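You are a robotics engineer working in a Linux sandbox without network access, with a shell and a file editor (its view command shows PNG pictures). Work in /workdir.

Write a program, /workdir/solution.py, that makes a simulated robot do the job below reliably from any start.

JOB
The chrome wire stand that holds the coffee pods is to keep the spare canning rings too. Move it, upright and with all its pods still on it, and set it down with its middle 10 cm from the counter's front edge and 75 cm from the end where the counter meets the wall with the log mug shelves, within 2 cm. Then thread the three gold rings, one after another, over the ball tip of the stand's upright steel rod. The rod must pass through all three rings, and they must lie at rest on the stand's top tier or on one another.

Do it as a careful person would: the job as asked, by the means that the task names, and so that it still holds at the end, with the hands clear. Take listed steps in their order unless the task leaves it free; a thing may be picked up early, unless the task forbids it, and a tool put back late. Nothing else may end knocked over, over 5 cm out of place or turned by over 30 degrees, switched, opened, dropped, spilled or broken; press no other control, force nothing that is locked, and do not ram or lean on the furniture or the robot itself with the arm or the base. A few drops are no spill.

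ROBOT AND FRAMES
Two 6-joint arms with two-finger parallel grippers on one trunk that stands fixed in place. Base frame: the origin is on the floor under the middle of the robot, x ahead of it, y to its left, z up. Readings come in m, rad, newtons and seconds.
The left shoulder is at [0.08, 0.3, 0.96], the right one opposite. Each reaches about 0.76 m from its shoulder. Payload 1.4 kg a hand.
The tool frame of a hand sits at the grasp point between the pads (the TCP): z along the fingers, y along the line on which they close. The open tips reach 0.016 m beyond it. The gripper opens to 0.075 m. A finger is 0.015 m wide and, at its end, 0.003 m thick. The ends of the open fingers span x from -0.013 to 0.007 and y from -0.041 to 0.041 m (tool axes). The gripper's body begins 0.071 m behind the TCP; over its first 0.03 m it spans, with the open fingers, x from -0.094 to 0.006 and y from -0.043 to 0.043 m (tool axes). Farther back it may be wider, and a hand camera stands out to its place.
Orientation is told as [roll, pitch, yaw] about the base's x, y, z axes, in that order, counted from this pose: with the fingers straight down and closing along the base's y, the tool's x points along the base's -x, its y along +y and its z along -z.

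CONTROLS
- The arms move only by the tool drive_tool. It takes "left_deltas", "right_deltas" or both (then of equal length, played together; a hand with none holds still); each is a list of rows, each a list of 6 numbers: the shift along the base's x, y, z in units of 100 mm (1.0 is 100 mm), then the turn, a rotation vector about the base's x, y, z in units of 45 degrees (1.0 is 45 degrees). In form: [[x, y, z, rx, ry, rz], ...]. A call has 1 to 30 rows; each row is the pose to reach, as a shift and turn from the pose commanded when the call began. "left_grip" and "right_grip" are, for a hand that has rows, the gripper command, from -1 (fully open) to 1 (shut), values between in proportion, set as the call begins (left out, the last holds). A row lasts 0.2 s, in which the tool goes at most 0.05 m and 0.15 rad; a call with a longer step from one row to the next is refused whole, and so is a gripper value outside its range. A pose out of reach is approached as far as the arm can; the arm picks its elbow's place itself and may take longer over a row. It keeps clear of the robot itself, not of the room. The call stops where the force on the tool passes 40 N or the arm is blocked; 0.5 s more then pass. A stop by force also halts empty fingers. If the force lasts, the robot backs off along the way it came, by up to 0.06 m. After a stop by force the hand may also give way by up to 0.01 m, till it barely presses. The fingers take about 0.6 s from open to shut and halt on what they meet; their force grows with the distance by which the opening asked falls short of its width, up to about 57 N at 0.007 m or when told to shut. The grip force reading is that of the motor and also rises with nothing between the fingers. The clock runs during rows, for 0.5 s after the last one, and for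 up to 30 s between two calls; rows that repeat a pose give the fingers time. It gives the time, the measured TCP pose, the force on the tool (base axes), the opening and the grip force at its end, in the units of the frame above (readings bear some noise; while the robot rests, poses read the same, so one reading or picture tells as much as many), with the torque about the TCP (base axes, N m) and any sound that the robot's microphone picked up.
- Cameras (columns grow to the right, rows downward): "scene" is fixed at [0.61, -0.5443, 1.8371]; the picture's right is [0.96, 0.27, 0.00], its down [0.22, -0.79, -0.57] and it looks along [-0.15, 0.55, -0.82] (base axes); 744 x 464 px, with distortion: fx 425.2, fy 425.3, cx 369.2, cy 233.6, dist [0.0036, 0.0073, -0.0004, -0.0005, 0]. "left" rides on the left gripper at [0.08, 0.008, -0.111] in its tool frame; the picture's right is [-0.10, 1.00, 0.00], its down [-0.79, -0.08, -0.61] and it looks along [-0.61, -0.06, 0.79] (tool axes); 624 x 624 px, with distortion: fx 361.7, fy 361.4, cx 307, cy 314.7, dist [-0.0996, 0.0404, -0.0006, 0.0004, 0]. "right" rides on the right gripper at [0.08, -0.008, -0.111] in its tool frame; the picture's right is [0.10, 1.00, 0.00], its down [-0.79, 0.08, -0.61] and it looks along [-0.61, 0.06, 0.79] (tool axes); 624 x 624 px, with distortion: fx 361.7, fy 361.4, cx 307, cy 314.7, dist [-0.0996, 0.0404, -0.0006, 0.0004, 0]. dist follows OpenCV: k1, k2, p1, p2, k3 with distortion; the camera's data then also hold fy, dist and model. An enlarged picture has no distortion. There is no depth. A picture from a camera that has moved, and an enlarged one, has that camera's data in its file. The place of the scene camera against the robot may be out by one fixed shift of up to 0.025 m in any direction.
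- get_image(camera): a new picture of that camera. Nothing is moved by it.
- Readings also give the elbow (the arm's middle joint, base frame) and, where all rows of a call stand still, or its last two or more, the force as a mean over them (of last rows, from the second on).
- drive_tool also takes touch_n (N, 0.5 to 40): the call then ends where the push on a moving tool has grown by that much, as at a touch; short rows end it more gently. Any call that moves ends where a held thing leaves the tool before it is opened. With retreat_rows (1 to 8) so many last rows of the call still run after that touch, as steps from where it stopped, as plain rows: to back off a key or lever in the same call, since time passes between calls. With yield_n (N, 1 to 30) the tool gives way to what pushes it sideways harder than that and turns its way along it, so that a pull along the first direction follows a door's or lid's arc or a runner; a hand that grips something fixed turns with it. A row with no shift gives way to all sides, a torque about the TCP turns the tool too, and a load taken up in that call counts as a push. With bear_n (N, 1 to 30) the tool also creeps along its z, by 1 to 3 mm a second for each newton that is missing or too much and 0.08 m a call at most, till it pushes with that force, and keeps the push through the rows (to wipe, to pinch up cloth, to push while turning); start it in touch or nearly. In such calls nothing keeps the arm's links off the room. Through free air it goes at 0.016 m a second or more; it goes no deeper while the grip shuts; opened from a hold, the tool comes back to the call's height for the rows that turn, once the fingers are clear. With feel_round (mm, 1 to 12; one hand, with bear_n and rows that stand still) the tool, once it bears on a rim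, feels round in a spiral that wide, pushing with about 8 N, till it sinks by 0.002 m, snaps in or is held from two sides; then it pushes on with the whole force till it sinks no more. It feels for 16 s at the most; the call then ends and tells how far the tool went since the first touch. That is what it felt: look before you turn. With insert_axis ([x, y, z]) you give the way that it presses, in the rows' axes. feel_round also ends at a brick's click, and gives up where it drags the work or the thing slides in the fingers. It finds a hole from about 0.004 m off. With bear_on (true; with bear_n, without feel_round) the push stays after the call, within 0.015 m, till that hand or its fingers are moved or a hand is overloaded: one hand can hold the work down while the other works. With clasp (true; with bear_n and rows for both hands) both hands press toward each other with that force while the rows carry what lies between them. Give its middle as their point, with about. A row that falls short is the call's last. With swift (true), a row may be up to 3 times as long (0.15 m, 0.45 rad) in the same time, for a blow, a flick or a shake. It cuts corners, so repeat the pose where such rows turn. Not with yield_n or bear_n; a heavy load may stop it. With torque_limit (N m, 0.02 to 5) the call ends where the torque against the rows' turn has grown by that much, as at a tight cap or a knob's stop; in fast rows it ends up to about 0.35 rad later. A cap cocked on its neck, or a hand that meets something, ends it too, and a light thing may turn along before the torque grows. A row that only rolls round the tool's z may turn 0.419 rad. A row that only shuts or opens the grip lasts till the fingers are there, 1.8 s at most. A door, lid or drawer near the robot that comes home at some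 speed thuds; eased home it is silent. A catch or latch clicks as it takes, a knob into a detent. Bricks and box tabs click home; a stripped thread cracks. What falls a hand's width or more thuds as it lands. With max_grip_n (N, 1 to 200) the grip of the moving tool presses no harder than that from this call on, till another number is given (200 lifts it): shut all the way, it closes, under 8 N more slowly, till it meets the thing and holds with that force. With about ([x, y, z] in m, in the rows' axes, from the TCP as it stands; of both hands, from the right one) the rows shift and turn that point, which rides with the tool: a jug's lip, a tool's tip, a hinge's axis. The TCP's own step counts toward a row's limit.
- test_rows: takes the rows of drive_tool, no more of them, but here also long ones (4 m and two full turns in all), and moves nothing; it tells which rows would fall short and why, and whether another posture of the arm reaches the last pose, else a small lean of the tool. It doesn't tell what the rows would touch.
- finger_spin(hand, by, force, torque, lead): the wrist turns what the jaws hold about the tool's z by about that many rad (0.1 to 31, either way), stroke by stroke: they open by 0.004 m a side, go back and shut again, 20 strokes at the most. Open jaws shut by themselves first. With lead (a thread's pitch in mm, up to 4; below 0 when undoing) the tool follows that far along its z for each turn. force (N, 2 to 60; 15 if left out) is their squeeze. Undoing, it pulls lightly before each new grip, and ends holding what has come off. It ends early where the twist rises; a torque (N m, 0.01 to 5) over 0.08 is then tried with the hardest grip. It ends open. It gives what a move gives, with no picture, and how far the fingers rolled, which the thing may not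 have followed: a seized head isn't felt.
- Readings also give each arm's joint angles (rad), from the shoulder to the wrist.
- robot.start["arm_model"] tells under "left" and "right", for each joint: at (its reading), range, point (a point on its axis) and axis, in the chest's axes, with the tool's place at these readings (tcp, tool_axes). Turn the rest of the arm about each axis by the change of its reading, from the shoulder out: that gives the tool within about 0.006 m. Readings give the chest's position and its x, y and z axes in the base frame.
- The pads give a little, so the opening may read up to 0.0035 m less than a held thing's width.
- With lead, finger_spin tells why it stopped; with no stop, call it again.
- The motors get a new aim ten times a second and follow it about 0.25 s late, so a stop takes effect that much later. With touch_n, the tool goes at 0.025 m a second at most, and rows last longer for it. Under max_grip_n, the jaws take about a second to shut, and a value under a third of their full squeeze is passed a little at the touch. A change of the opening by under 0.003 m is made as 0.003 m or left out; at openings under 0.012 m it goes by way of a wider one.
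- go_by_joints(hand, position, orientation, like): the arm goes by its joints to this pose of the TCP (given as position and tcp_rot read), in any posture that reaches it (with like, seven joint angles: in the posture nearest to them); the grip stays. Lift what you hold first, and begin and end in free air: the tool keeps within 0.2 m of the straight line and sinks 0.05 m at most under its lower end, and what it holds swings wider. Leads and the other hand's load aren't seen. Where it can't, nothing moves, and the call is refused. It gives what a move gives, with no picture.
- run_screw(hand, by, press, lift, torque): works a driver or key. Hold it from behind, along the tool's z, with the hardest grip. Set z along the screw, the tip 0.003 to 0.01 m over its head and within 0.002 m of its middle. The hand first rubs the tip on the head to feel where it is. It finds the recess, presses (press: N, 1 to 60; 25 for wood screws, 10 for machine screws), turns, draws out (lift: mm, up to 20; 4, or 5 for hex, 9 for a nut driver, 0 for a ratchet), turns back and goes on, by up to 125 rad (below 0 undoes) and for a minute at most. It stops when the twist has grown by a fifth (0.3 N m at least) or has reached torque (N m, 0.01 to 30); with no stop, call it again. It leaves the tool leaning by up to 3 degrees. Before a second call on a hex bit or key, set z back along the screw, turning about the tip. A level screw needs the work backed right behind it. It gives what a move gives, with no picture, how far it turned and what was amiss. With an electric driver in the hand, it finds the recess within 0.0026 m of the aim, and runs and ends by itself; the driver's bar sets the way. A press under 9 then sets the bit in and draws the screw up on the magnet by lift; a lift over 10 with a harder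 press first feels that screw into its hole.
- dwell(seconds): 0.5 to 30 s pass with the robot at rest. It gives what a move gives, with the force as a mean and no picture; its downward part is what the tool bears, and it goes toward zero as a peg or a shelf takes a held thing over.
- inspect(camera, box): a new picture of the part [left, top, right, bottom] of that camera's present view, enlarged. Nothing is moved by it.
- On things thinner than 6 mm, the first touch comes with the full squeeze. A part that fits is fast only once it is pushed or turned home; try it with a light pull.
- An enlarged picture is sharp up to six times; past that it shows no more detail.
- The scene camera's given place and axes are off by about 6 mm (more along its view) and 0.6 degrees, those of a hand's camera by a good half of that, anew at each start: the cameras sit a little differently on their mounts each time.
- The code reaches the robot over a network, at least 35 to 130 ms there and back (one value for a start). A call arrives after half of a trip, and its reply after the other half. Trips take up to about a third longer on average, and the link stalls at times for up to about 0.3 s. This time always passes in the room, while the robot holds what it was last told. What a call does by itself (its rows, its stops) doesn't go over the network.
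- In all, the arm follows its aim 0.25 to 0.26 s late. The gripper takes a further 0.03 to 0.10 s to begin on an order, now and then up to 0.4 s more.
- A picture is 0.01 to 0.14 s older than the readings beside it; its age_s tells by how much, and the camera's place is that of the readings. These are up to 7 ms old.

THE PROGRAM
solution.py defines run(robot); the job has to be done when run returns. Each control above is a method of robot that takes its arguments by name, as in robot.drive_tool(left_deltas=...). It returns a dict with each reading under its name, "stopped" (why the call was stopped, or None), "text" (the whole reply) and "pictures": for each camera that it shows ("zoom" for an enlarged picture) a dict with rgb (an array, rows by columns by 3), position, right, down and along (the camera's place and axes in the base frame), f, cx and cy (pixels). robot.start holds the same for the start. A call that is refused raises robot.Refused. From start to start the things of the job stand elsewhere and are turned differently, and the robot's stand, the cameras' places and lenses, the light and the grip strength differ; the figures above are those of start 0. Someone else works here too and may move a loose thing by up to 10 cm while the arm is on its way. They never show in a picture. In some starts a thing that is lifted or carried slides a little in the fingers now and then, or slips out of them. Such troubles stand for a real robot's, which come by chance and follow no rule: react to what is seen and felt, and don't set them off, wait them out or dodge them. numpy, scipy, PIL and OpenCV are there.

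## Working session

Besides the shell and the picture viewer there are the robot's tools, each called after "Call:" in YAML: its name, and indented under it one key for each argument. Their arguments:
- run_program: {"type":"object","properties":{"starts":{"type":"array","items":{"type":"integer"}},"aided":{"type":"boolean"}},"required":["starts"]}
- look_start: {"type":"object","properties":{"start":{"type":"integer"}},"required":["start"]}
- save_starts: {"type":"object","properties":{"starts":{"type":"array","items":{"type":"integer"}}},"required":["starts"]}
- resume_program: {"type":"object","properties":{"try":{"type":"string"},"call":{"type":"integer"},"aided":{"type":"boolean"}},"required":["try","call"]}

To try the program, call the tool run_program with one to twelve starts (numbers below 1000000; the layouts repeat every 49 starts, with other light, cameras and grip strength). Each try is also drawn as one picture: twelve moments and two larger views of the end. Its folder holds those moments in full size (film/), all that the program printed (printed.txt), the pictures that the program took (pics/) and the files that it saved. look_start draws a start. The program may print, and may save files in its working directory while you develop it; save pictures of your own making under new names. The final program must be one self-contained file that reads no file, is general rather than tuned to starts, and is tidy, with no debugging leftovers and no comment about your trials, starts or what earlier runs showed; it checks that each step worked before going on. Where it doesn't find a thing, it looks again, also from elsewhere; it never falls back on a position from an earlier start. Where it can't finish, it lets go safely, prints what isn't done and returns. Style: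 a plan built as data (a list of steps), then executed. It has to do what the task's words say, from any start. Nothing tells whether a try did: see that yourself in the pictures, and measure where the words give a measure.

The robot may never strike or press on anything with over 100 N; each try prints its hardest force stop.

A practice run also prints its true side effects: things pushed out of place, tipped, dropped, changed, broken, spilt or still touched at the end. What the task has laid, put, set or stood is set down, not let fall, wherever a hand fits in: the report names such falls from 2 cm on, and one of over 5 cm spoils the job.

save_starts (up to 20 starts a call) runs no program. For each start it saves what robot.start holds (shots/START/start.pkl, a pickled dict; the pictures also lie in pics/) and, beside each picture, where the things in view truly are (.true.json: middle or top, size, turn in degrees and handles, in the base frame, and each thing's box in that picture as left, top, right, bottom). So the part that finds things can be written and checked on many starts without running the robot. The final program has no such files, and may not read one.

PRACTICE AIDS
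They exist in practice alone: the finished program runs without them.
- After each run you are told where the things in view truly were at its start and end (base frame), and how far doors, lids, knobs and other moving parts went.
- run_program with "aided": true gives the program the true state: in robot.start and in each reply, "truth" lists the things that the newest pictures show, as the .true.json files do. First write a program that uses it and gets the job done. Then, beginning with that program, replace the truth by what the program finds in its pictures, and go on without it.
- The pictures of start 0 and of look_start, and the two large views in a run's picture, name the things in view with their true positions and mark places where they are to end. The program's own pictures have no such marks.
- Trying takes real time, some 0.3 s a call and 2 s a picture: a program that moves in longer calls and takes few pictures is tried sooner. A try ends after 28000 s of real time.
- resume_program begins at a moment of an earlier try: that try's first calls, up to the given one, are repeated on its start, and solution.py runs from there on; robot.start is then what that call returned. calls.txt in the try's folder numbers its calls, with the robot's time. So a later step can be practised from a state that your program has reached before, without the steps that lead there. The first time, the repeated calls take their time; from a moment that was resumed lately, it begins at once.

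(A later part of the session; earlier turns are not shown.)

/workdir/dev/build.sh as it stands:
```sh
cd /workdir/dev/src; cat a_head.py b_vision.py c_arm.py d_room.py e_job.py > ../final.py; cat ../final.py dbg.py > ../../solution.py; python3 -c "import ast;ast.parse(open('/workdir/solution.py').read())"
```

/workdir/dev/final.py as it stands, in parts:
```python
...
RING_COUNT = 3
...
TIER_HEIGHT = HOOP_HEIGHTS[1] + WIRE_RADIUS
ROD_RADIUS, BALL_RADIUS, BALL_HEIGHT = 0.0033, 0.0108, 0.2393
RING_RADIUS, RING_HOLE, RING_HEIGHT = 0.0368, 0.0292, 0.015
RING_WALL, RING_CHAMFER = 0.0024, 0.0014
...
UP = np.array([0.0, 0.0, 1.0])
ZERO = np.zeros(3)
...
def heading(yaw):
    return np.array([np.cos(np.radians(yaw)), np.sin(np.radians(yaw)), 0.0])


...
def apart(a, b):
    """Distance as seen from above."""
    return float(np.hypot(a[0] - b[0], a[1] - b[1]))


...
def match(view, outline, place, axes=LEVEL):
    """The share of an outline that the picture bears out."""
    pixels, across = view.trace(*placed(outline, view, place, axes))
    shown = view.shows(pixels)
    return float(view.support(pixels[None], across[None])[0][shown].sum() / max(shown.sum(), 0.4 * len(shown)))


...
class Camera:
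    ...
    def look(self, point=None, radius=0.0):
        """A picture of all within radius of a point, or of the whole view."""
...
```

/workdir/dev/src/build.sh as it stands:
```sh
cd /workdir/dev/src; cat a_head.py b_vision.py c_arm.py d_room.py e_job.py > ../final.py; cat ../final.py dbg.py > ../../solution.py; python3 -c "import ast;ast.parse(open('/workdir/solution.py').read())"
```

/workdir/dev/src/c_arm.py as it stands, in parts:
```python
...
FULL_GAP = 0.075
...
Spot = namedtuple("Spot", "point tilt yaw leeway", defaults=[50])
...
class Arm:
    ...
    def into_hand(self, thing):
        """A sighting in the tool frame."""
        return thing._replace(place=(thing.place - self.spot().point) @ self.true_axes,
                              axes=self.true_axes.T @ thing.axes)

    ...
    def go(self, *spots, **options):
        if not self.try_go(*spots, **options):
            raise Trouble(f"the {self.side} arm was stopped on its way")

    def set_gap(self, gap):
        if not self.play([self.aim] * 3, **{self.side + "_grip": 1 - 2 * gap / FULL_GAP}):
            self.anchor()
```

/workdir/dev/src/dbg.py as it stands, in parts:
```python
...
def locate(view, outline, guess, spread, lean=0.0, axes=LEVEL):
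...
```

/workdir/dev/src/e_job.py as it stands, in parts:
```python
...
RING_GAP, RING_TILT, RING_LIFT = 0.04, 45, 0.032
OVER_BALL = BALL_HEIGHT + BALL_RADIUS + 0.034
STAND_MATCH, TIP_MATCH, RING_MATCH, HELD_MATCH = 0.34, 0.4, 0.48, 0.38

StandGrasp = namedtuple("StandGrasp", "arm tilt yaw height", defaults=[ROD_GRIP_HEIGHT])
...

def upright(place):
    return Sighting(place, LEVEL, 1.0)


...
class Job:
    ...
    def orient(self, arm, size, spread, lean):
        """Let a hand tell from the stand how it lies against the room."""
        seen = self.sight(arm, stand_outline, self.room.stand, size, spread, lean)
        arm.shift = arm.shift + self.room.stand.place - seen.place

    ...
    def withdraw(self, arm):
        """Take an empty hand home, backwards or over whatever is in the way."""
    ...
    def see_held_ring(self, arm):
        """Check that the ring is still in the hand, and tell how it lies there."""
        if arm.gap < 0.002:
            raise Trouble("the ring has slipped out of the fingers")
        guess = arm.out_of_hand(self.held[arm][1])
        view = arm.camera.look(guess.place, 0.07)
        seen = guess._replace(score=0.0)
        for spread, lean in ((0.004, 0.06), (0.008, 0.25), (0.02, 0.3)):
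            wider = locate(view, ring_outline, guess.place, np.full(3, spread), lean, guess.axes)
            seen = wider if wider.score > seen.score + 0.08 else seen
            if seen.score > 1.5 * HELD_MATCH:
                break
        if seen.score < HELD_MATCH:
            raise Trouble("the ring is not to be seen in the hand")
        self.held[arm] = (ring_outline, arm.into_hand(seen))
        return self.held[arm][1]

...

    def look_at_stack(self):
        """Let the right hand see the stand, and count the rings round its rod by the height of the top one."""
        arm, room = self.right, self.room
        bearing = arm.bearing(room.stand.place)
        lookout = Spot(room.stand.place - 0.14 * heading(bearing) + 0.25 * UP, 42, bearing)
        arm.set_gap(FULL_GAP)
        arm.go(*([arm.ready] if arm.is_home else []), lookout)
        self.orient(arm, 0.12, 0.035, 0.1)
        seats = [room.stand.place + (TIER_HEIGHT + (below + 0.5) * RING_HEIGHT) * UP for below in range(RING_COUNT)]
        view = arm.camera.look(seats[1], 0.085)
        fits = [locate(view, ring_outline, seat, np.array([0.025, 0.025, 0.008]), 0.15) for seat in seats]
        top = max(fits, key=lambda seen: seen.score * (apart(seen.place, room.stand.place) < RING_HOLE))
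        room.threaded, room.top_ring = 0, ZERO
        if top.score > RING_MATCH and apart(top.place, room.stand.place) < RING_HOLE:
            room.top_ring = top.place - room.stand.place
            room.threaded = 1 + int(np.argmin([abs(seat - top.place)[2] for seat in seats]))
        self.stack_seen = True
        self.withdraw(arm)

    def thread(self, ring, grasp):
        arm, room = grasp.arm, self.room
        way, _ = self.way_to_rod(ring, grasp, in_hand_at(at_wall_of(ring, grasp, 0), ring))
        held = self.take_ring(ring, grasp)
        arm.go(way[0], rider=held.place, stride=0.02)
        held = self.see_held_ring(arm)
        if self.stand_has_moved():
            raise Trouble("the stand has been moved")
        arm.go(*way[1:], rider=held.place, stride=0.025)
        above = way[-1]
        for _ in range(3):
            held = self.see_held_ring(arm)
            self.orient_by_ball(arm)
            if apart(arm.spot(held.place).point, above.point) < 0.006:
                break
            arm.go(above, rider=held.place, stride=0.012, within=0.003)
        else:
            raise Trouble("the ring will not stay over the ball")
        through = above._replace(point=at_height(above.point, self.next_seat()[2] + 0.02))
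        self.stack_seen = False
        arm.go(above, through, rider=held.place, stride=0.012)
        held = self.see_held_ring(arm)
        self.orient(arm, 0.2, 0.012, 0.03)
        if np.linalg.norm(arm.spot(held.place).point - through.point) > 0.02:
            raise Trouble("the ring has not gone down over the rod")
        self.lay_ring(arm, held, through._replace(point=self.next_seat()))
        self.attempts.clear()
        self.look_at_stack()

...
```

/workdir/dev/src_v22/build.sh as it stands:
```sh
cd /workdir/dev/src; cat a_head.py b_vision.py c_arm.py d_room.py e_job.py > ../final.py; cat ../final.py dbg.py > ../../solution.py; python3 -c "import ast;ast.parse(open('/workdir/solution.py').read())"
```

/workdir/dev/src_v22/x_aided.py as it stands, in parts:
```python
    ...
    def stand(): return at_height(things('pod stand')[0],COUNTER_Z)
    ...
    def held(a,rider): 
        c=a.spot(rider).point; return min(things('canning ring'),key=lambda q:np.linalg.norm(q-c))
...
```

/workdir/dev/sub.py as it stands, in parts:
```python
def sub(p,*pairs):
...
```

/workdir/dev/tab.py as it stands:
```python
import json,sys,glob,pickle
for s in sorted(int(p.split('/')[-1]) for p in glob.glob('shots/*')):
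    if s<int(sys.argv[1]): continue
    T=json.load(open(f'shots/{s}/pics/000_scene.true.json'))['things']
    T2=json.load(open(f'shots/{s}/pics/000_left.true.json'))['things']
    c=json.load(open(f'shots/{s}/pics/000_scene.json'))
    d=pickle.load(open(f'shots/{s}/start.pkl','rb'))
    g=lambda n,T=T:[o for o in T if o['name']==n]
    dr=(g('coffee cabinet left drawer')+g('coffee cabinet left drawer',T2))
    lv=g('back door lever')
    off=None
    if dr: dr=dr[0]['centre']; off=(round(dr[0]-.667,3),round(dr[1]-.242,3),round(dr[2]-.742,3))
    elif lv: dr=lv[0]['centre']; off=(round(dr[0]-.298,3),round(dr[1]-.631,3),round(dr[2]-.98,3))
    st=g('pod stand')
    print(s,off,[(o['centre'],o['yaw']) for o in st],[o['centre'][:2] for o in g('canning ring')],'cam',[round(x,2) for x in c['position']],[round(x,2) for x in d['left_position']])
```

```bash
cd /workdir/dev; cp -r src src_v30; python3 - <<'E'
from sub import sub
sub('e_job.py',
("""def upright(place):""","""def is_pinched(held):
    \"\"\"Whether a ring, given in the tool frame, has its wall between the fingertips.\"\"\"
    x, y, z = held.place @ held.axes
    return np.hypot(np.hypot(x, y) - RING_RADIUS + RING_WALL / 2, z) < 0.017


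def upright(place):"""),
(("        seen = guess._replace(score=0.0)\n        for spread, lean in ((0.004","        if seen.score < HELD_MATCH:"),
"""        seen = guess._replace(score=match(view, ring_outline, guess.place, guess.axes))
        for spread, lean in ((0.004, 0.06), (0.008, 0.25), (0.02, 0.3)):
            wider = locate(view, ring_outline, guess.place, np.full(3, spread), lean, guess.axes)
            if wider.score > seen.score + 0.08 and is_pinched(arm.into_hand(wider)):
                seen = wider
            if seen.score > 1.5 * HELD_MATCH:
                break
"""),
(("    def look_at_stack(self):","    def thread(self, ring, grasp):"),
'''    def see_top_ring(self, camera, seats, lean):
        """The clearest ring round the rod at about one of the seats, or None."""
        view = camera.look(np.mean(seats, axis=0), 0.085)
        fits = [locate(view, ring_outline, seat, np.array([0.025, 0.025, 0.008]), lean) for seat in seats]
        return max((seen for seen in fits if seen.score > RING_MATCH and apart(seen.place, self.room.stand.place) < ON_ROD),
                   key=lambda seen: seen.score, default=None)

    def look_at_stack(self):
        """Count the rings round the rod by the height of the top one.

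        The right hand looks first. A ring that lies aslant may be edge-on to it, and is left to the scene camera.
        """
        arm, room = self.right, self.room
        bearing = arm.bearing(room.stand.place)
        lookout = Spot(room.stand.place - 0.14 * heading(bearing) + 0.25 * UP, 42, bearing)
        arm.set_gap(FULL_GAP)
        arm.go(*([arm.ready] if arm.is_home else []), lookout)
        self.orient(arm, 0.12, 0.035, 0.1)
        seats = [room.stand.place + (TIER_HEIGHT + (below + 0.5) * RING_HEIGHT) * UP for below in range(RING_COUNT)]
        top = self.see_top_ring(arm.camera, seats, 0.15)
        count = 1 + int(np.argmin([abs(seat - top.place)[2] for seat in seats])) if top else 0
        self.withdraw(arm)
        if count + len(room.rings) < RING_COUNT:
            aslant = self.see_top_ring(self.scene, seats[count:count + 1], 0.5)
            if (aslant and aslant.place[2] > seats[count][2] - 0.012
                    and np.linalg.norm(np.cross(aslant.axes[:, 2], top.axes[:, 2] if top else UP)) > 0.17):
                top, count = aslant, count + 1
        room.threaded, room.top_ring = count, top.place - room.stand.place if top else ZERO
        self.stack_seen = True

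'''),
("OVER_BALL = BALL_HEIGHT + BALL_RADIUS + 0.034\n","OVER_BALL = BALL_HEIGHT + BALL_RADIUS + 0.034\nON_ROD = 0.034   # a ring whose middle is nearer to the rod than this lies round it\n"),
)
E
sh build.sh; cd ..; python3 dev/tab.py 0
```

```text
0 (0.0, 0.0, 0.0) [([0.65, 0.38, 1.035], 0.0)] [[0.494, 0.154], [0.575, -0.071], [0.563, -0.345]] cam [0.61, -0.54, 1.84] [0.4, 0.3, 0.89]
1 (0.0, 0.05, 0.0) [([0.653, 0.334, 1.035], 94.0)] [[0.502, 0.201], [0.562, 0.034], [0.61, -0.302]] cam [1.04, -0.5, 1.57] [0.4, 0.3, 0.89]
2 (0.0, 0.0, 0.0) [([0.638, 0.305, 1.035], 94.0)] [[0.531, 0.133], [0.601, 0.017], [0.587, -0.454]] cam [0.47, -0.8, 1.7] [0.4, 0.3, 0.89]
3 (0.05, 0.05, 0.0) [([0.69, 0.477, 1.035], 83.0)] [[0.614, 0.258], [0.646, 0.029], [0.693, -0.302]] cam [0.41, -0.56, 1.8] [0.4, 0.3, 0.89]
4 (0.0, 0.0, 0.0) [([0.657, 0.41, 1.035], 92.0)] [[0.555, 0.123], [0.547, -0.049], [0.628, -0.381]] cam [0.49, -0.58, 1.87] [0.4, 0.3, 0.89]
5 (0.0, 0.0, 0.0) [([0.598, 0.379, 1.035], -84.0)] [[0.57, 0.077], [0.523, -0.052], [0.643, -0.426]] cam [0.91, -0.67, 2.19] [0.4, 0.3, 0.89]
6 (0.05, 0.05, 0.0) [([0.646, 0.345, 1.035], -2.0)] [[0.591, 0.205], [0.57, 0.078], [0.686, -0.349]] cam [0.97, -0.61, 1.63] [0.4, 0.3, 0.89]
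7 (0.0, 0.05, 0.0) [([0.65, 0.43, 1.035], 0.0)] [[0.578, 0.125], [0.512, -0.014], [0.666, -0.306]] cam [0.34, -0.51, 1.83] [0.4, 0.3, 0.89]
8 (0.0, 0.0, 0.0) [([0.653, 0.326, 1.035], 8.0)] [[0.488, 0.113], [0.566, -0.05], [0.568, -0.355]] cam [1.01, -0.32, 1.81] [0.4, 0.3, 0.89]
9 (0.05, 0.0, 0.0) [([0.651, 0.379, 1.035], -96.0)] [[0.544, 0.115], [0.623, -0.021], [0.551, -0.362]] cam [0.13, -0.65, 1.64] [0.4, 0.3, 0.89]
10 (0.0, 0.0, 0.0) [([0.547, 0.443, 1.035], -93.0)] [[0.493, 0.16], [0.482, -0.051], [0.664, -0.344]] cam [0.17, -0.57, 1.79] [0.4, 0.3, 0.89]
11 (0.0, 0.0, 0.0) [([0.64, 0.357, 1.035], -4.0)] [[0.49, 0.115], [0.524, -0.026], [0.528, -0.416]] cam [0.56, -0.79, 2.15] [0.4, 0.3, 0.89]
12 (0.0, 0.0, 0.0) [([0.615, 0.417, 1.035], 176.0)] [[0.525, 0.128], [0.493, 0.01], [0.531, -0.438]] cam [0.86, -0.72, 1.66] [0.4, 0.3, 0.88]
13 (0.0, 0.0, 0.0) [([0.65, 0.38, 1.035], 0.0)] [[0.5, 0.111], [0.528, -0.069], [0.628, -0.342]] cam [0.34, -0.48, 1.89] [0.4, 0.3, 0.89]
14 (0.0, 0.0, 0.0) [([0.656, 0.294, 1.035], -95.0)] [[0.501, 0.196], [0.57, 0.07], [0.578, -0.361]] cam [0.04, -0.54, 1.71] [0.4, 0.3, 0.89]
15 (0.0, 0.0, 0.0) [([0.711, 0.415, 1.035], 92.0)] [[0.508, 0.084], [0.53, -0.035], [0.532, -0.438]] cam [0.14, -0.7, 1.72] [0.39, 0.3, 0.89]
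16 (0.05, 0.05, 0.0) [([0.645, 0.46, 1.035], -8.0)] [[0.613, 0.258], [0.59, 0.056], [0.6, -0.329]] cam [0.22, -0.36, 1.91] [0.4, 0.3, 0.89]
17 (0.0, 0.05, 0.0) [([0.631, 0.417, 1.035], 91.0)] [[0.589, 0.165], [0.518, -0.001], [0.537, -0.401]] cam [0.28, -0.7, 1.73] [0.4, 0.3, 0.89]
18 (0.0, 0.05, 0.0) [([0.581, 0.379, 1.035], -91.0)] [[0.511, 0.118], [0.534, -0.004], [0.544, -0.327]] cam [0.53, -0.8, 2.07] [0.31, 0.3, 0.89]
19 (0.0, 0.1, 0.0) [([0.631, 0.427, 1.035], -92.0)] [[0.511, 0.227], [0.573, 0.11], [0.538, -0.275]] cam [0.91, -0.34, 1.86] [0.25, 0.49, 0.89]
20 (0.0, 0.05, 0.0) [([0.606, 0.442, 1.035], -177.0)] [[0.589, 0.251], [0.554, 0.034], [0.536, -0.313]] cam [0.69, -0.65, 1.66] [0.4, 0.3, 0.89]
21 (0.0, 0.05, 0.0) [([0.568, 0.415, 1.035], 174.0)] [[0.543, 0.163], [0.535, 0.034], [0.562, -0.373]] cam [0.14, -0.58, 1.76] [0.4, 0.3, 0.89]
22 (0.05, 0.05, 0.0) [([0.682, 0.411, 1.035], -2.0)] [[0.582, 0.122], [0.613, 0.011], [0.536, -0.417]] cam [-0.01, -0.53, 1.72] [0.4, 0.3, 0.89]
23 (0.0, 0.0, 0.0) [([0.657, 0.326, 1.035], 2.0)] [[0.53, 0.089], [0.512, -0.074], [0.567, -0.48]] cam [0.06, -0.59, 1.78] [0.4, 0.3, 0.89]
24 (0.0, 0.0, 0.0) [([0.557, 0.285, 1.035], 87.0)] [[0.513, 0.074], [0.503, -0.034], [0.633, -0.352]] cam [0.08, -0.7, 2.1] [0.3, 0.3, 0.89]
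25 (0.0, 0.0, 0.0) [([0.584, 0.267, 1.035], -172.0)] [[0.495, 0.077], [0.546, -0.028], [0.548, -0.429]] cam [0.76, -0.67, 1.73] [0.31, 0.3, 0.88]
26 (0.0, 0.1, 0.0) [([0.605, 0.45, 1.035], -4.0)] [[0.587, 0.209], [0.493, 0.094], [0.563, -0.289]] cam [0.39, -0.57, 1.8] [0.25, 0.49, 0.88]
27 (0.05, 0.0, 0.0) [([0.641, 0.4, 1.035], -1.0)] [[0.578, 0.189], [0.598, -0.008], [0.629, -0.334]] cam [0.16, -0.54, 1.74] [0.4, 0.3, 0.89]
28 (0.0, 0.0, 0.0) [([0.582, 0.379, 1.035], 88.0)] [[0.507, 0.132], [0.564, -0.023], [0.602, -0.352]] cam [-0.05, -0.75, 2.0] [0.31, 0.3, 0.88]
29 (0.0, 0.0, 0.0) [([0.626, 0.36, 1.035], 83.0)] [[0.539, 0.109], [0.578, -0.029], [0.612, -0.408]] cam [0.98, -0.63, 1.65] [0.4, 0.3, 0.89]
30 (0.0, 0.0, 0.0) [([0.659, 0.398, 1.035], -178.0)] [[0.582, 0.186], [0.607, 0.006], [0.652, -0.376]] cam [0.12, -0.56, 1.76] [0.39, 0.3, 0.89]
31 (0.0, 0.0, 0.0) [([0.65, 0.38, 1.035], 0.0)] [[0.545, 0.076], [0.581, -0.048], [0.496, -0.334]] cam [0.07, -1.2, 2.16] [0.4, 0.3, 0.89]
32 (0.0, 0.0, 0.0) [([0.604, 0.342, 1.035], -85.0)] [[0.542, 0.117], [0.501, -0.064], [0.661, -0.358]] cam [0.19, -0.63, 1.71] [0.31, 0.3, 0.89]
33 (0.05, 0.0, 0.0) [([0.656, 0.319, 1.035], -180.0)] [[0.594, 0.1], [0.601, -0.018], [0.699, -0.402]] cam [0.07, -0.62, 1.65] [0.4, 0.3, 0.89]
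34 (0.0, 0.0, 0.0) [([0.635, 0.339, 1.035], 89.0)] [[0.585, 0.113], [0.492, -0.024], [0.6, -0.482]] cam [0.52, -0.65, 1.89] [0.4, 0.3, 0.89]
35 (0.05, 0.0, 0.0) [([0.663, 0.378, 1.035], 96.0)] [[0.62, 0.092], [0.595, -0.021], [0.567, -0.453]] cam [0.23, -0.63, 1.82] [0.4, 0.3, 0.88]
```

Call:
run_program:
  starts: [29,16,20,12,15,9,27,10]
  aided: true

```text
start 29: the program ran to its end; ended at 241 s after 196 calls; force stops 0; side effects: none; picture: runs/031_start29/film.png
truly, at the start (base frame, m): pod stand middle [0.626, 0.36, 1.035], turned 83.0 degrees; canning ring middle [0.539, 0.109, 0.917], turned 67.0 degrees; canning ring middle [0.578, -0.029, 0.917], turned 54.0 degrees; canning ring middle [0.612, -0.408, 0.917], turned 29.0 degrees; coffee pod middle [0.591, 0.332, 0.94], turned 83.0 degrees; coffee pod middle [0.598, 0.395, 0.94], turned 83.0 degrees; coffee pod middle [0.654, 0.325, 0.94], turned 83.0 degrees; coffee pod middle [0.661, 0.388, 0.94], turned 83.0 degrees; coffee cabinet right drawer middle [0.667, -0.274, 0.742], slid to 0.0 (shut 0.0, open 0.384); coffee cabinet left drawer middle [0.667, 0.242, 0.742], slid to 0.0 (shut 0.0, open 0.384); back door lever middle [0.298, 0.631, 0.98], turned to -0.0 degrees (shut 0.0, open 45.0); creamer canister middle [0.715, 0.03, 1.035], turned -25.0 degrees
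truly, at the end (base frame, m): pod stand middle [0.547, -0.197, 1.035], turned 27.0 degrees; canning ring middle [0.547, -0.198, 1.116], turned 31.0 degrees; canning ring middle [0.546, -0.198, 1.086], turned 28.0 degrees; canning ring middle [0.546, -0.197, 1.101], turned 66.0 degrees; coffee pod middle [0.504, -0.184, 0.94], turned 27.0 degrees; coffee pod middle [0.534, -0.24, 0.94], turned 27.0 degrees; coffee pod middle [0.56, -0.154, 0.94], turned 27.0 degrees; back door lever middle [0.298, 0.631, 0.98], turned to -0.0 degrees (shut 0.0, open 45.0); coffee pod middle [0.59, -0.211, 0.94], turned 27.0 degrees; red door curtain middle [0.005, 0.472, 1.195], turned to 0.0 degrees (shut 0.0, open 80.0); back door middle [-0.015, 0.631, 0.861], turned to 0.0 degrees (shut 0.0, open 100.0); coffee cabinet right drawer middle [0.667, -0.274, 0.742], slid to 0.0 (shut 0.0, open 0.384)
truly, parts that move: coffee cabinet right drawer slides from 0 (shut) to 384 (open) mm: 0 at the start, 0 to 0 on the way, 0 at the end; coffee cabinet left drawer slides from 0 (shut) to 384 (open) mm: 0 at the start, 0 to 0 on the way, 0 at the end; back door lever turns from 0 (shut) to 45 (open) degrees: -0 at the start, -0 to -0 on the way, -0 at the end; red door curtain turns from 0 (shut) to 80 (open) degrees: 0 at the start, 0 to 0 on the way, 0 at the end; back door turns from 0 (shut) to 100 (open) degrees: 0 at the start, 0 to 0 on the way, 0 at the end; coffee maker lid turns from 0 (shut) to 75 (open) degrees: 54.9 at the start, 54.9 to 54.9 on the way, 54.9 at the end; pendant light switch turns from -25 (shut) to 25 (open) degrees: 25 at the start, 25 to 25 on the way, 25 at the end; ceiling light switch turns from -25 (shut) to 25 (open) degrees: -25 at the start, -25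 to -25 on the way, -25 at the end
Done: the stand is at its new place with the three rings on its rod.

start 16: the program ran to its end; ended at 334 s after 255 calls; force stops 0; side effects: none; picture: runs/031_start16/film.png
truly, at the start (base frame, m): pod stand middle [0.645, 0.46, 1.035], turned -8.0 degrees; canning ring middle [0.613, 0.258, 0.917], turned 166.0 degrees; canning ring middle [0.59, 0.056, 0.917], turned 118.0 degrees; canning ring middle [0.6, -0.329, 0.917], turned -163.0 degrees; coffee pod middle [0.609, 0.432, 0.94], turned -8.0 degrees; coffee pod middle [0.617, 0.496, 0.94], turned -8.0 degrees; coffee pod middle [0.673, 0.424, 0.94], turned -8.0 degrees; coffee pod middle [0.681, 0.488, 0.94], turned -8.0 degrees; coffee cabinet left drawer middle [0.717, 0.292, 0.742], slid to 0.0 (shut 0.0, open 0.384); coffee cabinet right drawer middle [0.717, -0.224, 0.742], slid to 0.0 (shut 0.0, open 0.384)
truly, at the end (base frame, m): pod stand middle [0.598, -0.147, 1.035], turned -57.0 degrees; coffee counter top [0.822, -0.802, 0.91], turned -90.0 degrees; canning ring middle [0.61, -0.145, 1.116], turned 130.0 degrees; canning ring middle [0.607, -0.147, 1.101], turned 103.0 degrees; canning ring middle [0.601, -0.15, 1.086], turned -146.0 degrees; coffee pod middle [0.554, -0.138, 0.94], turned -57.0 degrees; coffee pod middle [0.589, -0.191, 0.94], turned -57.0 degrees; coffee pod middle [0.605, -0.103, 0.94], turned -56.0 degrees; red door curtain middle [0.055, 0.522, 1.195], turned to 0.0 degrees (shut 0.0, open 80.0); coffee pod middle [0.641, -0.155, 0.94], turned -57.0 degrees; back door middle [0.035, 0.681, 0.861], turned to 0.0 degrees (shut 0.0, open 100.0)
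truly, parts that move: coffee cabinet left drawer slides from 0 (shut) to 384 (open) mm: 0 at the start, 0 to 0 on the way, 0 at the end; coffee cabinet right drawer slides from 0 (shut) to 384 (open) mm: 0 at the start, 0 to 0 on the way, 0 at the end; red door curtain turns from 0 (shut) to 80 (open) degrees: 0 at the start, 0 to 0 on the way, 0 at the end; back door turns from 0 (shut) to 100 (open) degrees: 0 at the start, 0 to 0 on the way, 0 at the end; back door lever turns from 0 (shut) to 45 (open) degrees: -0 at the start, -0 to -0 on the way, -0 at the end; coffee maker lid turns from 0 (shut) to 75 (open) degrees: 54.9 at the start, 54.9 to 54.9 on the way, 54.9 at the end; ceiling light switch turns from -25 (shut) to 25 (open) degrees: -25 at the start, -25 to -25 on the way, -25 at the end; pod coffee maker small cup button slides from 0 (shut) to 3 (open) mm: -0 at the start, -0 to -0 on the way, -0 at the end
set the stand down at its new place: the fingers did not close on the rod
thread ring 2: the ring has been moved
Done: the stand is at its new place with the three rings on its rod.

start 20: the program ran to its end; ended at 273 s after 246 calls; force stops 0; side effects: none; picture: runs/031_start20/film.png
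truly, at the start (base frame, m): pod stand middle [0.606, 0.442, 1.035], turned -177.0 degrees; canning ring middle [0.589, 0.251, 0.917], turned 16.0 degrees; canning ring middle [0.554, 0.034, 0.917], turned 33.0 degrees; canning ring middle [0.536, -0.313, 0.917], turned -107.0 degrees; coffee pod middle [0.576, 0.408, 0.94], turned -177.0 degrees; coffee pod middle [0.572, 0.472, 0.94], turned -177.0 degrees; coffee pod middle [0.64, 0.412, 0.94], turned -177.0 degrees; coffee pod middle [0.636, 0.476, 0.94], turned -177.0 degrees; coffee cabinet left drawer middle [0.667, 0.292, 0.742], slid to 0.0 (shut 0.0, open 0.384); coffee cabinet right drawer middle [0.667, -0.224, 0.742], slid to 0.0 (shut 0.0, open 0.384); creamer canister middle [0.715, 0.08, 1.035], turned -25.0 degrees
truly, at the end (base frame, m): pod stand middle [0.546, -0.148, 1.035], turned 120.0 degrees; canning ring middle [0.544, -0.148, 1.116], turned -37.0 degrees; canning ring middle [0.545, -0.148, 1.101], turned 10.0 degrees; canning ring middle [0.545, -0.147, 1.086], turned -86.0 degrees; coffee pod middle [0.502, -0.137, 0.94], turned 120.0 degrees; coffee pod middle [0.535, -0.192, 0.94], turned 120.0 degrees; coffee pod middle [0.557, -0.105, 0.94], turned 120.0 degrees; coffee pod middle [0.589, -0.159, 0.94], turned 120.0 degrees; back door lever middle [0.298, 0.681, 0.98], turned to -0.0 degrees (shut 0.0, open 45.0); red door curtain middle [0.005, 0.522, 1.195], turned to 0.0 degrees (shut 0.0, open 80.0)
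truly, parts that move: coffee cabinet left drawer slides from 0 (shut) to 384 (open) mm: 0 at the start, 0 to 0 on the way, 0 at the end; coffee cabinet right drawer slides from 0 (shut) to 384 (open) mm: 0 at the start, 0 to 0 on the way, 0 at the end; red door curtain turns from 0 (shut) to 80 (open) degrees: 0 at the start, 0 to 0 on the way, 0 at the end; back door lever turns from 0 (shut) to 45 (open) degrees: -0 at the start, -0 to -0 on the way, -0 at the end; ceiling light switch turns from -25 (shut) to 25 (open) degrees: -25 at the start, -25 to -25 on the way, -25 at the end; coffee maker lid turns from 0 (shut) to 75 (open) degrees: 54.9 at the start, 54.9 to 54.9 on the way, 54.9 at the end; pendant light switch turns from -25 (shut) to 25 (open) degrees: 25 at the start, 25 to 25 on the way, 25 at the end; pod coffee maker small cup button slides from 0 (shut) to 3 (open) mm: -0 at the start, -0 to -0 on the way, -0 at the end
thread ring 3: the ring has been moved
Done: the stand is at its new place with the three rings on its rod.

start 12: the program ran to its end; ended at 267 s after 233 calls; force stops 0; side effects: none; picture: runs/031_start12/film.png
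truly, at the start (base frame, m): pod stand middle [0.615, 0.417, 1.035], turned 176.0 degrees; canning ring middle [0.525, 0.128, 0.917], turned -127.0 degrees; canning ring middle [0.493, 0.01, 0.917], turned 32.0 degrees; canning ring middle [0.531, -0.438, 0.917], turned -112.0 degrees; coffee pod middle [0.581, 0.387, 0.94], turned 176.0 degrees; coffee pod middle [0.585, 0.451, 0.94], turned 176.0 degrees; coffee pod middle [0.645, 0.383, 0.94], turned 176.0 degrees; coffee pod middle [0.649, 0.447, 0.94], turned 176.0 degrees; coffee cabinet right drawer middle [0.667, -0.274, 0.742], slid to 0.0 (shut 0.0, open 0.384); coffee cabinet left drawer middle [0.667, 0.242, 0.742], slid to 0.0 (shut 0.0, open 0.384); creamer canister middle [0.715, 0.03, 1.035], turned -25.0 degrees
truly, at the end (base frame, m): pod stand middle [0.546, -0.2, 1.035], turned 95.0 degrees; canning ring middle [0.55, -0.2, 1.116], turned -147.0 degrees; canning ring middle [0.549, -0.201, 1.086], turned 12.0 degrees; canning ring middle [0.551, -0.199, 1.101], turned -86.0 degrees; coffee pod middle [0.518, -0.234, 0.94], turned 94.0 degrees; coffee pod middle [0.512, -0.171, 0.94], turned 94.0 degrees; coffee pod middle [0.581, -0.229, 0.94], turned 95.0 degrees; back door lever middle [0.298, 0.631, 0.98], turned to -0.0 degrees (shut 0.0, open 45.0); coffee pod middle [0.576, -0.165, 0.94], turned 94.0 degrees; red door curtain middle [0.005, 0.472, 1.195], turned to 0.0 degrees (shut 0.0, open 80.0); back door middle [-0.015, 0.631, 0.861], turned to 0.0 degrees (shut 0.0, open 100.0); coffee cabinet right drawer middle [0.667, -0.274, 0.742], slid to 0.0 (shut 0.0, open 0.384)
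truly, parts that move: coffee cabinet right drawer slides from 0 (shut) to 384 (open) mm: 0 at the start, 0 to 0 on the way, 0 at the end; coffee cabinet left drawer slides from 0 (shut) to 384 (open) mm: 0 at the start, 0 to 0 on the way, 0 at the end; red door curtain turns from 0 (shut) to 80 (open) degrees: 0 at the start, 0 to 0 on the way, 0 at the end; back door turns from 0 (shut) to 100 (open) degrees: 0 at the start, 0 to 0 on the way, 0 at the end; back door lever turns from 0 (shut) to 45 (open) degrees: -0 at the start, -0 to -0 on the way, -0 at the end; pendant light switch turns from -25 (shut) to 25 (open) degrees: 25 at the start, 25 to 25 on the way, 25 at the end; ceiling light switch turns from -25 (shut) to 25 (open) degrees: -25 at the start, -25 to -25 on the way, -25 at the end; coffee maker lid turns from 0 (shut) to 75 (open) degrees: 54.9 at the start, 54.9 to 54.9 on the way, 54.9 at the end
Done: the stand is at its new place with the three rings on its rod.

start 15: the program ran to its end; ended at 242 s after 203 calls; force stops 0; side effects: none; picture: runs/031_start15/film.png
truly, at the start (base frame, m): pod stand middle [0.711, 0.415, 1.035], turned 92.0 degrees; canning ring middle [0.508, 0.084, 0.917], turned -26.0 degrees; canning ring middle [0.53, -0.035, 0.917], turned 91.0 degrees; canning ring middle [0.532, -0.438, 0.917], turned -38.0 degrees; coffee pod middle [0.681, 0.382, 0.94], turned 92.0 degrees; coffee cabinet right drawer middle [0.667, -0.274, 0.742], slid to 0.0 (shut 0.0, open 0.384); coffee cabinet left drawer middle [0.667, 0.242, 0.742], slid to 0.0 (shut 0.0, open 0.384); coffee pod middle [0.678, 0.445, 0.94], turned 92.0 degrees; coffee pod middle [0.744, 0.385, 0.94], turned 92.0 degrees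; coffee pod middle [0.741, 0.448, 0.94], turned 92.0 degrees; creamer canister middle [0.715, 0.03, 1.035], turned -25.0 degrees
truly, at the end (base frame, m): pod stand middle [0.549, -0.2, 1.035], turned 27.0 degrees; canning ring middle [0.547, -0.202, 1.116], turned -53.0 degrees; canning ring middle [0.547, -0.2, 1.086], turned 70.0 degrees; canning ring middle [0.548, -0.201, 1.101], turned -13.0 degrees; coffee pod middle [0.507, -0.188, 0.94], turned 29.0 degrees; coffee pod middle [0.536, -0.243, 0.94], turned 28.0 degrees; coffee pod middle [0.562, -0.157, 0.94], turned 28.0 degrees; coffee pod middle [0.591, -0.214, 0.94], turned 27.0 degrees; red door curtain middle [0.005, 0.472, 1.195], turned to 0.0 degrees (shut 0.0, open 80.0); back door middle [-0.015, 0.631, 0.861], turned to 0.0 degrees (shut 0.0, open 100.0); coffee cabinet right drawer middle [0.667, -0.274, 0.742], slid to 0.0 (shut 0.0, open 0.384); coffee cabinet left drawer middle [0.667, 0.242, 0.742], slid to 0.0 (shut 0.0, open 0.384)
truly, parts that move: coffee cabinet right drawer slides from 0 (shut) to 384 (open) mm: 0 at the start, 0 to 0 on the way, 0 at the end; coffee cabinet left drawer slides from 0 (shut) to 384 (open) mm: 0 at the start, 0 to 0 on the way, 0 at the end; red door curtain turns from 0 (shut) to 80 (open) degrees: 0 at the start, 0 to 0 on the way, 0 at the end; back door turns from 0 (shut) to 100 (open) degrees: 0 at the start, 0 to 0 on the way, 0 at the end; coffee maker lid turns from 0 (shut) to 75 (open) degrees: 54.9 at the start, 54.9 to 54.9 on the way, 54.9 at the end; ceiling light switch turns from -25 (shut) to 25 (open) degrees: -25 at the start, -25 to -25 on the way, -25 at the end; pod coffee maker small cup button slides from 0 (shut) to 3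 (open) mm: -0 at the start, -0 to -0 on the way, -0 at the end; pendant light switch turns from -25 (shut) to 25 (open) degrees: 25 at the start, 25 to 25 on the way, 25 at the end
Done: the stand is at its new place with the three rings on its rod.

start 9: the program ran to its end; ended at 172 s after 127 calls; force stops 0; side effects: none; picture: runs/031_start9/film.png
truly, at the start (base frame, m): pod stand middle [0.651, 0.379, 1.035], turned -96.0 degrees; canning ring middle [0.544, 0.115, 0.917], turned -99.0 degrees; canning ring middle [0.623, -0.021, 0.917], turned -178.0 degrees; canning ring middle [0.551, -0.362, 0.917], turned -48.0 degrees; coffee pod middle [0.617, 0.35, 0.94], turned -96.0 degrees; coffee pod middle [0.622, 0.413, 0.94], turned -96.0 degrees; coffee pod middle [0.68, 0.345, 0.94], turned -96.0 degrees; coffee pod middle [0.685, 0.408, 0.94], turned -96.0 degrees; coffee cabinet right drawer middle [0.717, -0.274, 0.742], slid to 0.0 (shut 0.0, open 0.384); coffee cabinet left drawer middle [0.717, 0.242, 0.742], slid to 0.0 (shut 0.0, open 0.384)
truly, at the end (base frame, m): pod stand middle [0.651, 0.379, 1.035], turned -96.0 degrees; canning ring middle [0.544, 0.115, 0.917], turned -99.0 degrees; canning ring middle [0.623, -0.021, 0.917], turned -178.0 degrees; canning ring middle [0.551, -0.362, 0.917], turned -48.0 degrees; coffee pod middle [0.617, 0.35, 0.94], turned -96.0 degrees; red door curtain middle [0.055, 0.472, 1.195], turned to 0.0 degrees (shut 0.0, open 80.0); coffee pod middle [0.622, 0.413, 0.94], turned -96.0 degrees; back door middle [0.035, 0.631, 0.861], turned to 0.0 degrees (shut 0.0, open 100.0); coffee pod middle [0.68, 0.345, 0.94], turned -96.0 degrees; coffee pod middle [0.685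, 0.408, 0.94], turned -96.0 degrees
truly, parts that move: coffee cabinet right drawer slides from 0 (shut) to 384 (open) mm: 0 at the start, 0 to 0 on the way, 0 at the end; coffee cabinet left drawer slides from 0 (shut) to 384 (open) mm: 0 at the start, 0 to 0 on the way, 0 at the end; red door curtain turns from 0 (shut) to 80 (open) degrees: 0 at the start, 0 to 0 on the way, 0 at the end; back door turns from 0 (shut) to 100 (open) degrees: 0 at the start, 0 to 0 on the way, 0 at the end; ceiling light switch turns from -25 (shut) to 25 (open) degrees: -25 at the start, -25 to -25 on the way, -25 at the end; coffee maker lid turns from 0 (shut) to 75 (open) degrees: 54.9 at the start, 54.9 to 54.9 on the way, 54.9 at the end; pendant light switch turns from -25 (shut) to 25 (open) degrees: 25 at the start, 25 to 25 on the way, 25 at the end
set the stand down at its new place: the thing before the left hand does not lie as it did
set the stand down at its new place: the thing before the left hand does not lie as it did
set the stand down at its new place: the thing before the left hand does not lie as it did
set the stand down at its new place: the thing before the left hand does not lie as it did
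set the stand down at its new place: the thing before the left hand does not lie as it did
set the stand down at its new place: the thing before the left hand does not lie as it did
set the stand down at its new place: the thing before the left hand does not lie as it did
set the stand down at its new place: the thing before the left hand does not lie as it did
Not done: set the stand down at its new place; look at the rod from close by; thread ring 1; thread ring 2; thread ring 3; see all the pods on the stand

start 27: the program ran to its end; ended at 304 s after 253 calls; force stops 0; side effects: none; picture: runs/031_start27/film.png
truly, at the start (base frame, m): pod stand middle [0.641, 0.4, 1.035], turned -1.0 degrees; canning ring middle [0.578, 0.189, 0.917], turned 145.0 degrees; canning ring middle [0.598, -0.008, 0.917], turned -130.0 degrees; canning ring middle [0.629, -0.334, 0.917], turned -75.0 degrees; coffee pod middle [0.609, 0.368, 0.94], turned -1.0 degrees; coffee pod middle [0.609, 0.432, 0.94], turned -1.0 degrees; coffee pod middle [0.673, 0.368, 0.94], turned -1.0 degrees; coffee pod middle [0.673, 0.432, 0.94], turned -1.0 degrees; coffee cabinet right drawer middle [0.717, -0.274, 0.742], slid to 0.0 (shut 0.0, open 0.384); coffee cabinet left drawer middle [0.717, 0.242, 0.742], slid to 0.0 (shut 0.0, open 0.384)
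truly, at the end (base frame, m): pod stand middle [0.599, -0.199, 1.035], turned -66.0 degrees; canning ring middle [0.596, -0.198, 1.116], turned 95.0 degrees; canning ring middle [0.599, -0.197, 1.101], turned -157.0 degrees; canning ring middle [0.598, -0.197, 1.086], turned -53.0 degrees; coffee pod middle [0.556, -0.183, 0.94], turned -66.0 degrees; coffee pod middle [0.583, -0.241, 0.94], turned -66.0 degrees; red door curtain middle [0.055, 0.472, 1.195], turned to 0.0 degrees (shut 0.0, open 80.0); coffee pod middle [0.614, -0.156, 0.94], turned -66.0 degrees; coffee pod middle [0.641, -0.214, 0.94], turned -66.0 degrees; back door middle [0.035, 0.631, 0.861], turned to 0.0 degrees (shut 0.0, open 100.0)
truly, parts that move: coffee cabinet right drawer slides from 0 (shut) to 384 (open) mm: 0 at the start, 0 to 0 on the way, 0 at the end; coffee cabinet left drawer slides from 0 (shut) to 384 (open) mm: 0 at the start, 0 to 0 on the way, 0 at the end; red door curtain turns from 0 (shut) to 80 (open) degrees: 0 at the start, 0 to 0 on the way, 0 at the end; back door turns from 0 (shut) to 100 (open) degrees: 0 at the start, 0 to 0 on the way, 0 at the end; ceiling light switch turns from -25 (shut) to 25 (open) degrees: -25 at the start, -25 to -25 on the way, -25 at the end; coffee maker lid turns from 0 (shut) to 75 (open) degrees: 54.9 at the start, 54.9 to 54.9 on the way, 54.9 at the end; pendant light switch turns from -25 (shut) to 25 (open) degrees: 25 at the start, 25 to 25 on the way, 25 at the end; pod coffee maker large cup button slides from 0 (shut) to 3 (open) mm: -0 at the start, -0 to -0 on the way, -0 at the end
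Done: the stand is at its new place with the three rings on its rod.

start 10: the program ran to its end; ended at 235 s after 211 calls; force stops 0; side effects: none; picture: runs/031_start10/film.png
truly, at the start (base frame, m): pod stand middle [0.547, 0.443, 1.035], turned -93.0 degrees; canning ring middle [0.493, 0.16, 0.917], turned -119.0 degrees; canning ring middle [0.482, -0.051, 0.917], turned 93.0 degrees; canning ring middle [0.664, -0.344, 0.917], turned -52.0 degrees; coffee pod middle [0.514, 0.413, 0.94], turned -93.0 degrees; coffee pod middle [0.577, 0.41, 0.94], turned -93.0 degrees; coffee pod middle [0.517, 0.476, 0.94], turned -93.0 degrees; coffee pod middle [0.58, 0.473, 0.94], turned -93.0 degrees; coffee cabinet right drawer middle [0.667, -0.274, 0.742], slid to 0.0 (shut 0.0, open 0.384); coffee cabinet left drawer middle [0.667, 0.242, 0.742], slid to 0.0 (shut 0.0, open 0.384); creamer canister middle [0.715, 0.03, 1.035], turned -25.0 degrees
truly, at the end (base frame, m): pod stand middle [0.545, -0.198, 1.035], turned 176.0 degrees; canning ring middle [0.546, -0.198, 1.116], turned -167.0 degrees; canning ring middle [0.547, -0.199, 1.086], turned 63.0 degrees; canning ring middle [0.547, -0.198, 1.101], turned -19.0 degrees; coffee pod middle [0.515, -0.227, 0.94], turned 174.0 degrees; coffee pod middle [0.515, -0.164, 0.94], turned 176.0 degrees; coffee pod middle [0.576, -0.234, 0.94], turned 176.0 degrees; coffee pod middle [0.579, -0.171, 0.94], turned 176.0 degrees; red door curtain middle [0.005, 0.472, 1.195], turned to 0.0 degrees (shut 0.0, open 80.0); back door middle [-0.015, 0.631, 0.861], turned to 0.0 degrees (shut 0.0, open 100.0)
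truly, parts that move: coffee cabinet right drawer slides from 0 (shut) to 384 (open) mm: 0 at the start, 0 to 0 on the way, 0 at the end; coffee cabinet left drawer slides from 0 (shut) to 384 (open) mm: 0 at the start, 0 to 0 on the way, 0 at the end; red door curtain turns from 0 (shut) to 80 (open) degrees: 0 at the start, 0 to 0 on the way, 0 at the end; back door turns from 0 (shut) to 100 (open) degrees: 0 at the start, 0 to 0 on the way, 0 at the end; back door lever turns from 0 (shut) to 45 (open) degrees: -0 at the start, -0 to -0 on the way, -0 at the end; ceiling light switch turns from -25 (shut) to 25 (open) degrees: -25 at the start, -25 to -25 on the way, -25 at the end; coffee maker lid turns from 0 (shut) to 75 (open) degrees: 54.9 at the start, 54.9 to 54.9 on the way, 54.9 at the end; pendant light switch turns from -25 (shut) to 25 (open) degrees: 25 at the start, 25 to 25 on the way, 25 at the end
Done: the stand is at its new place with the three rings on its rod.
```

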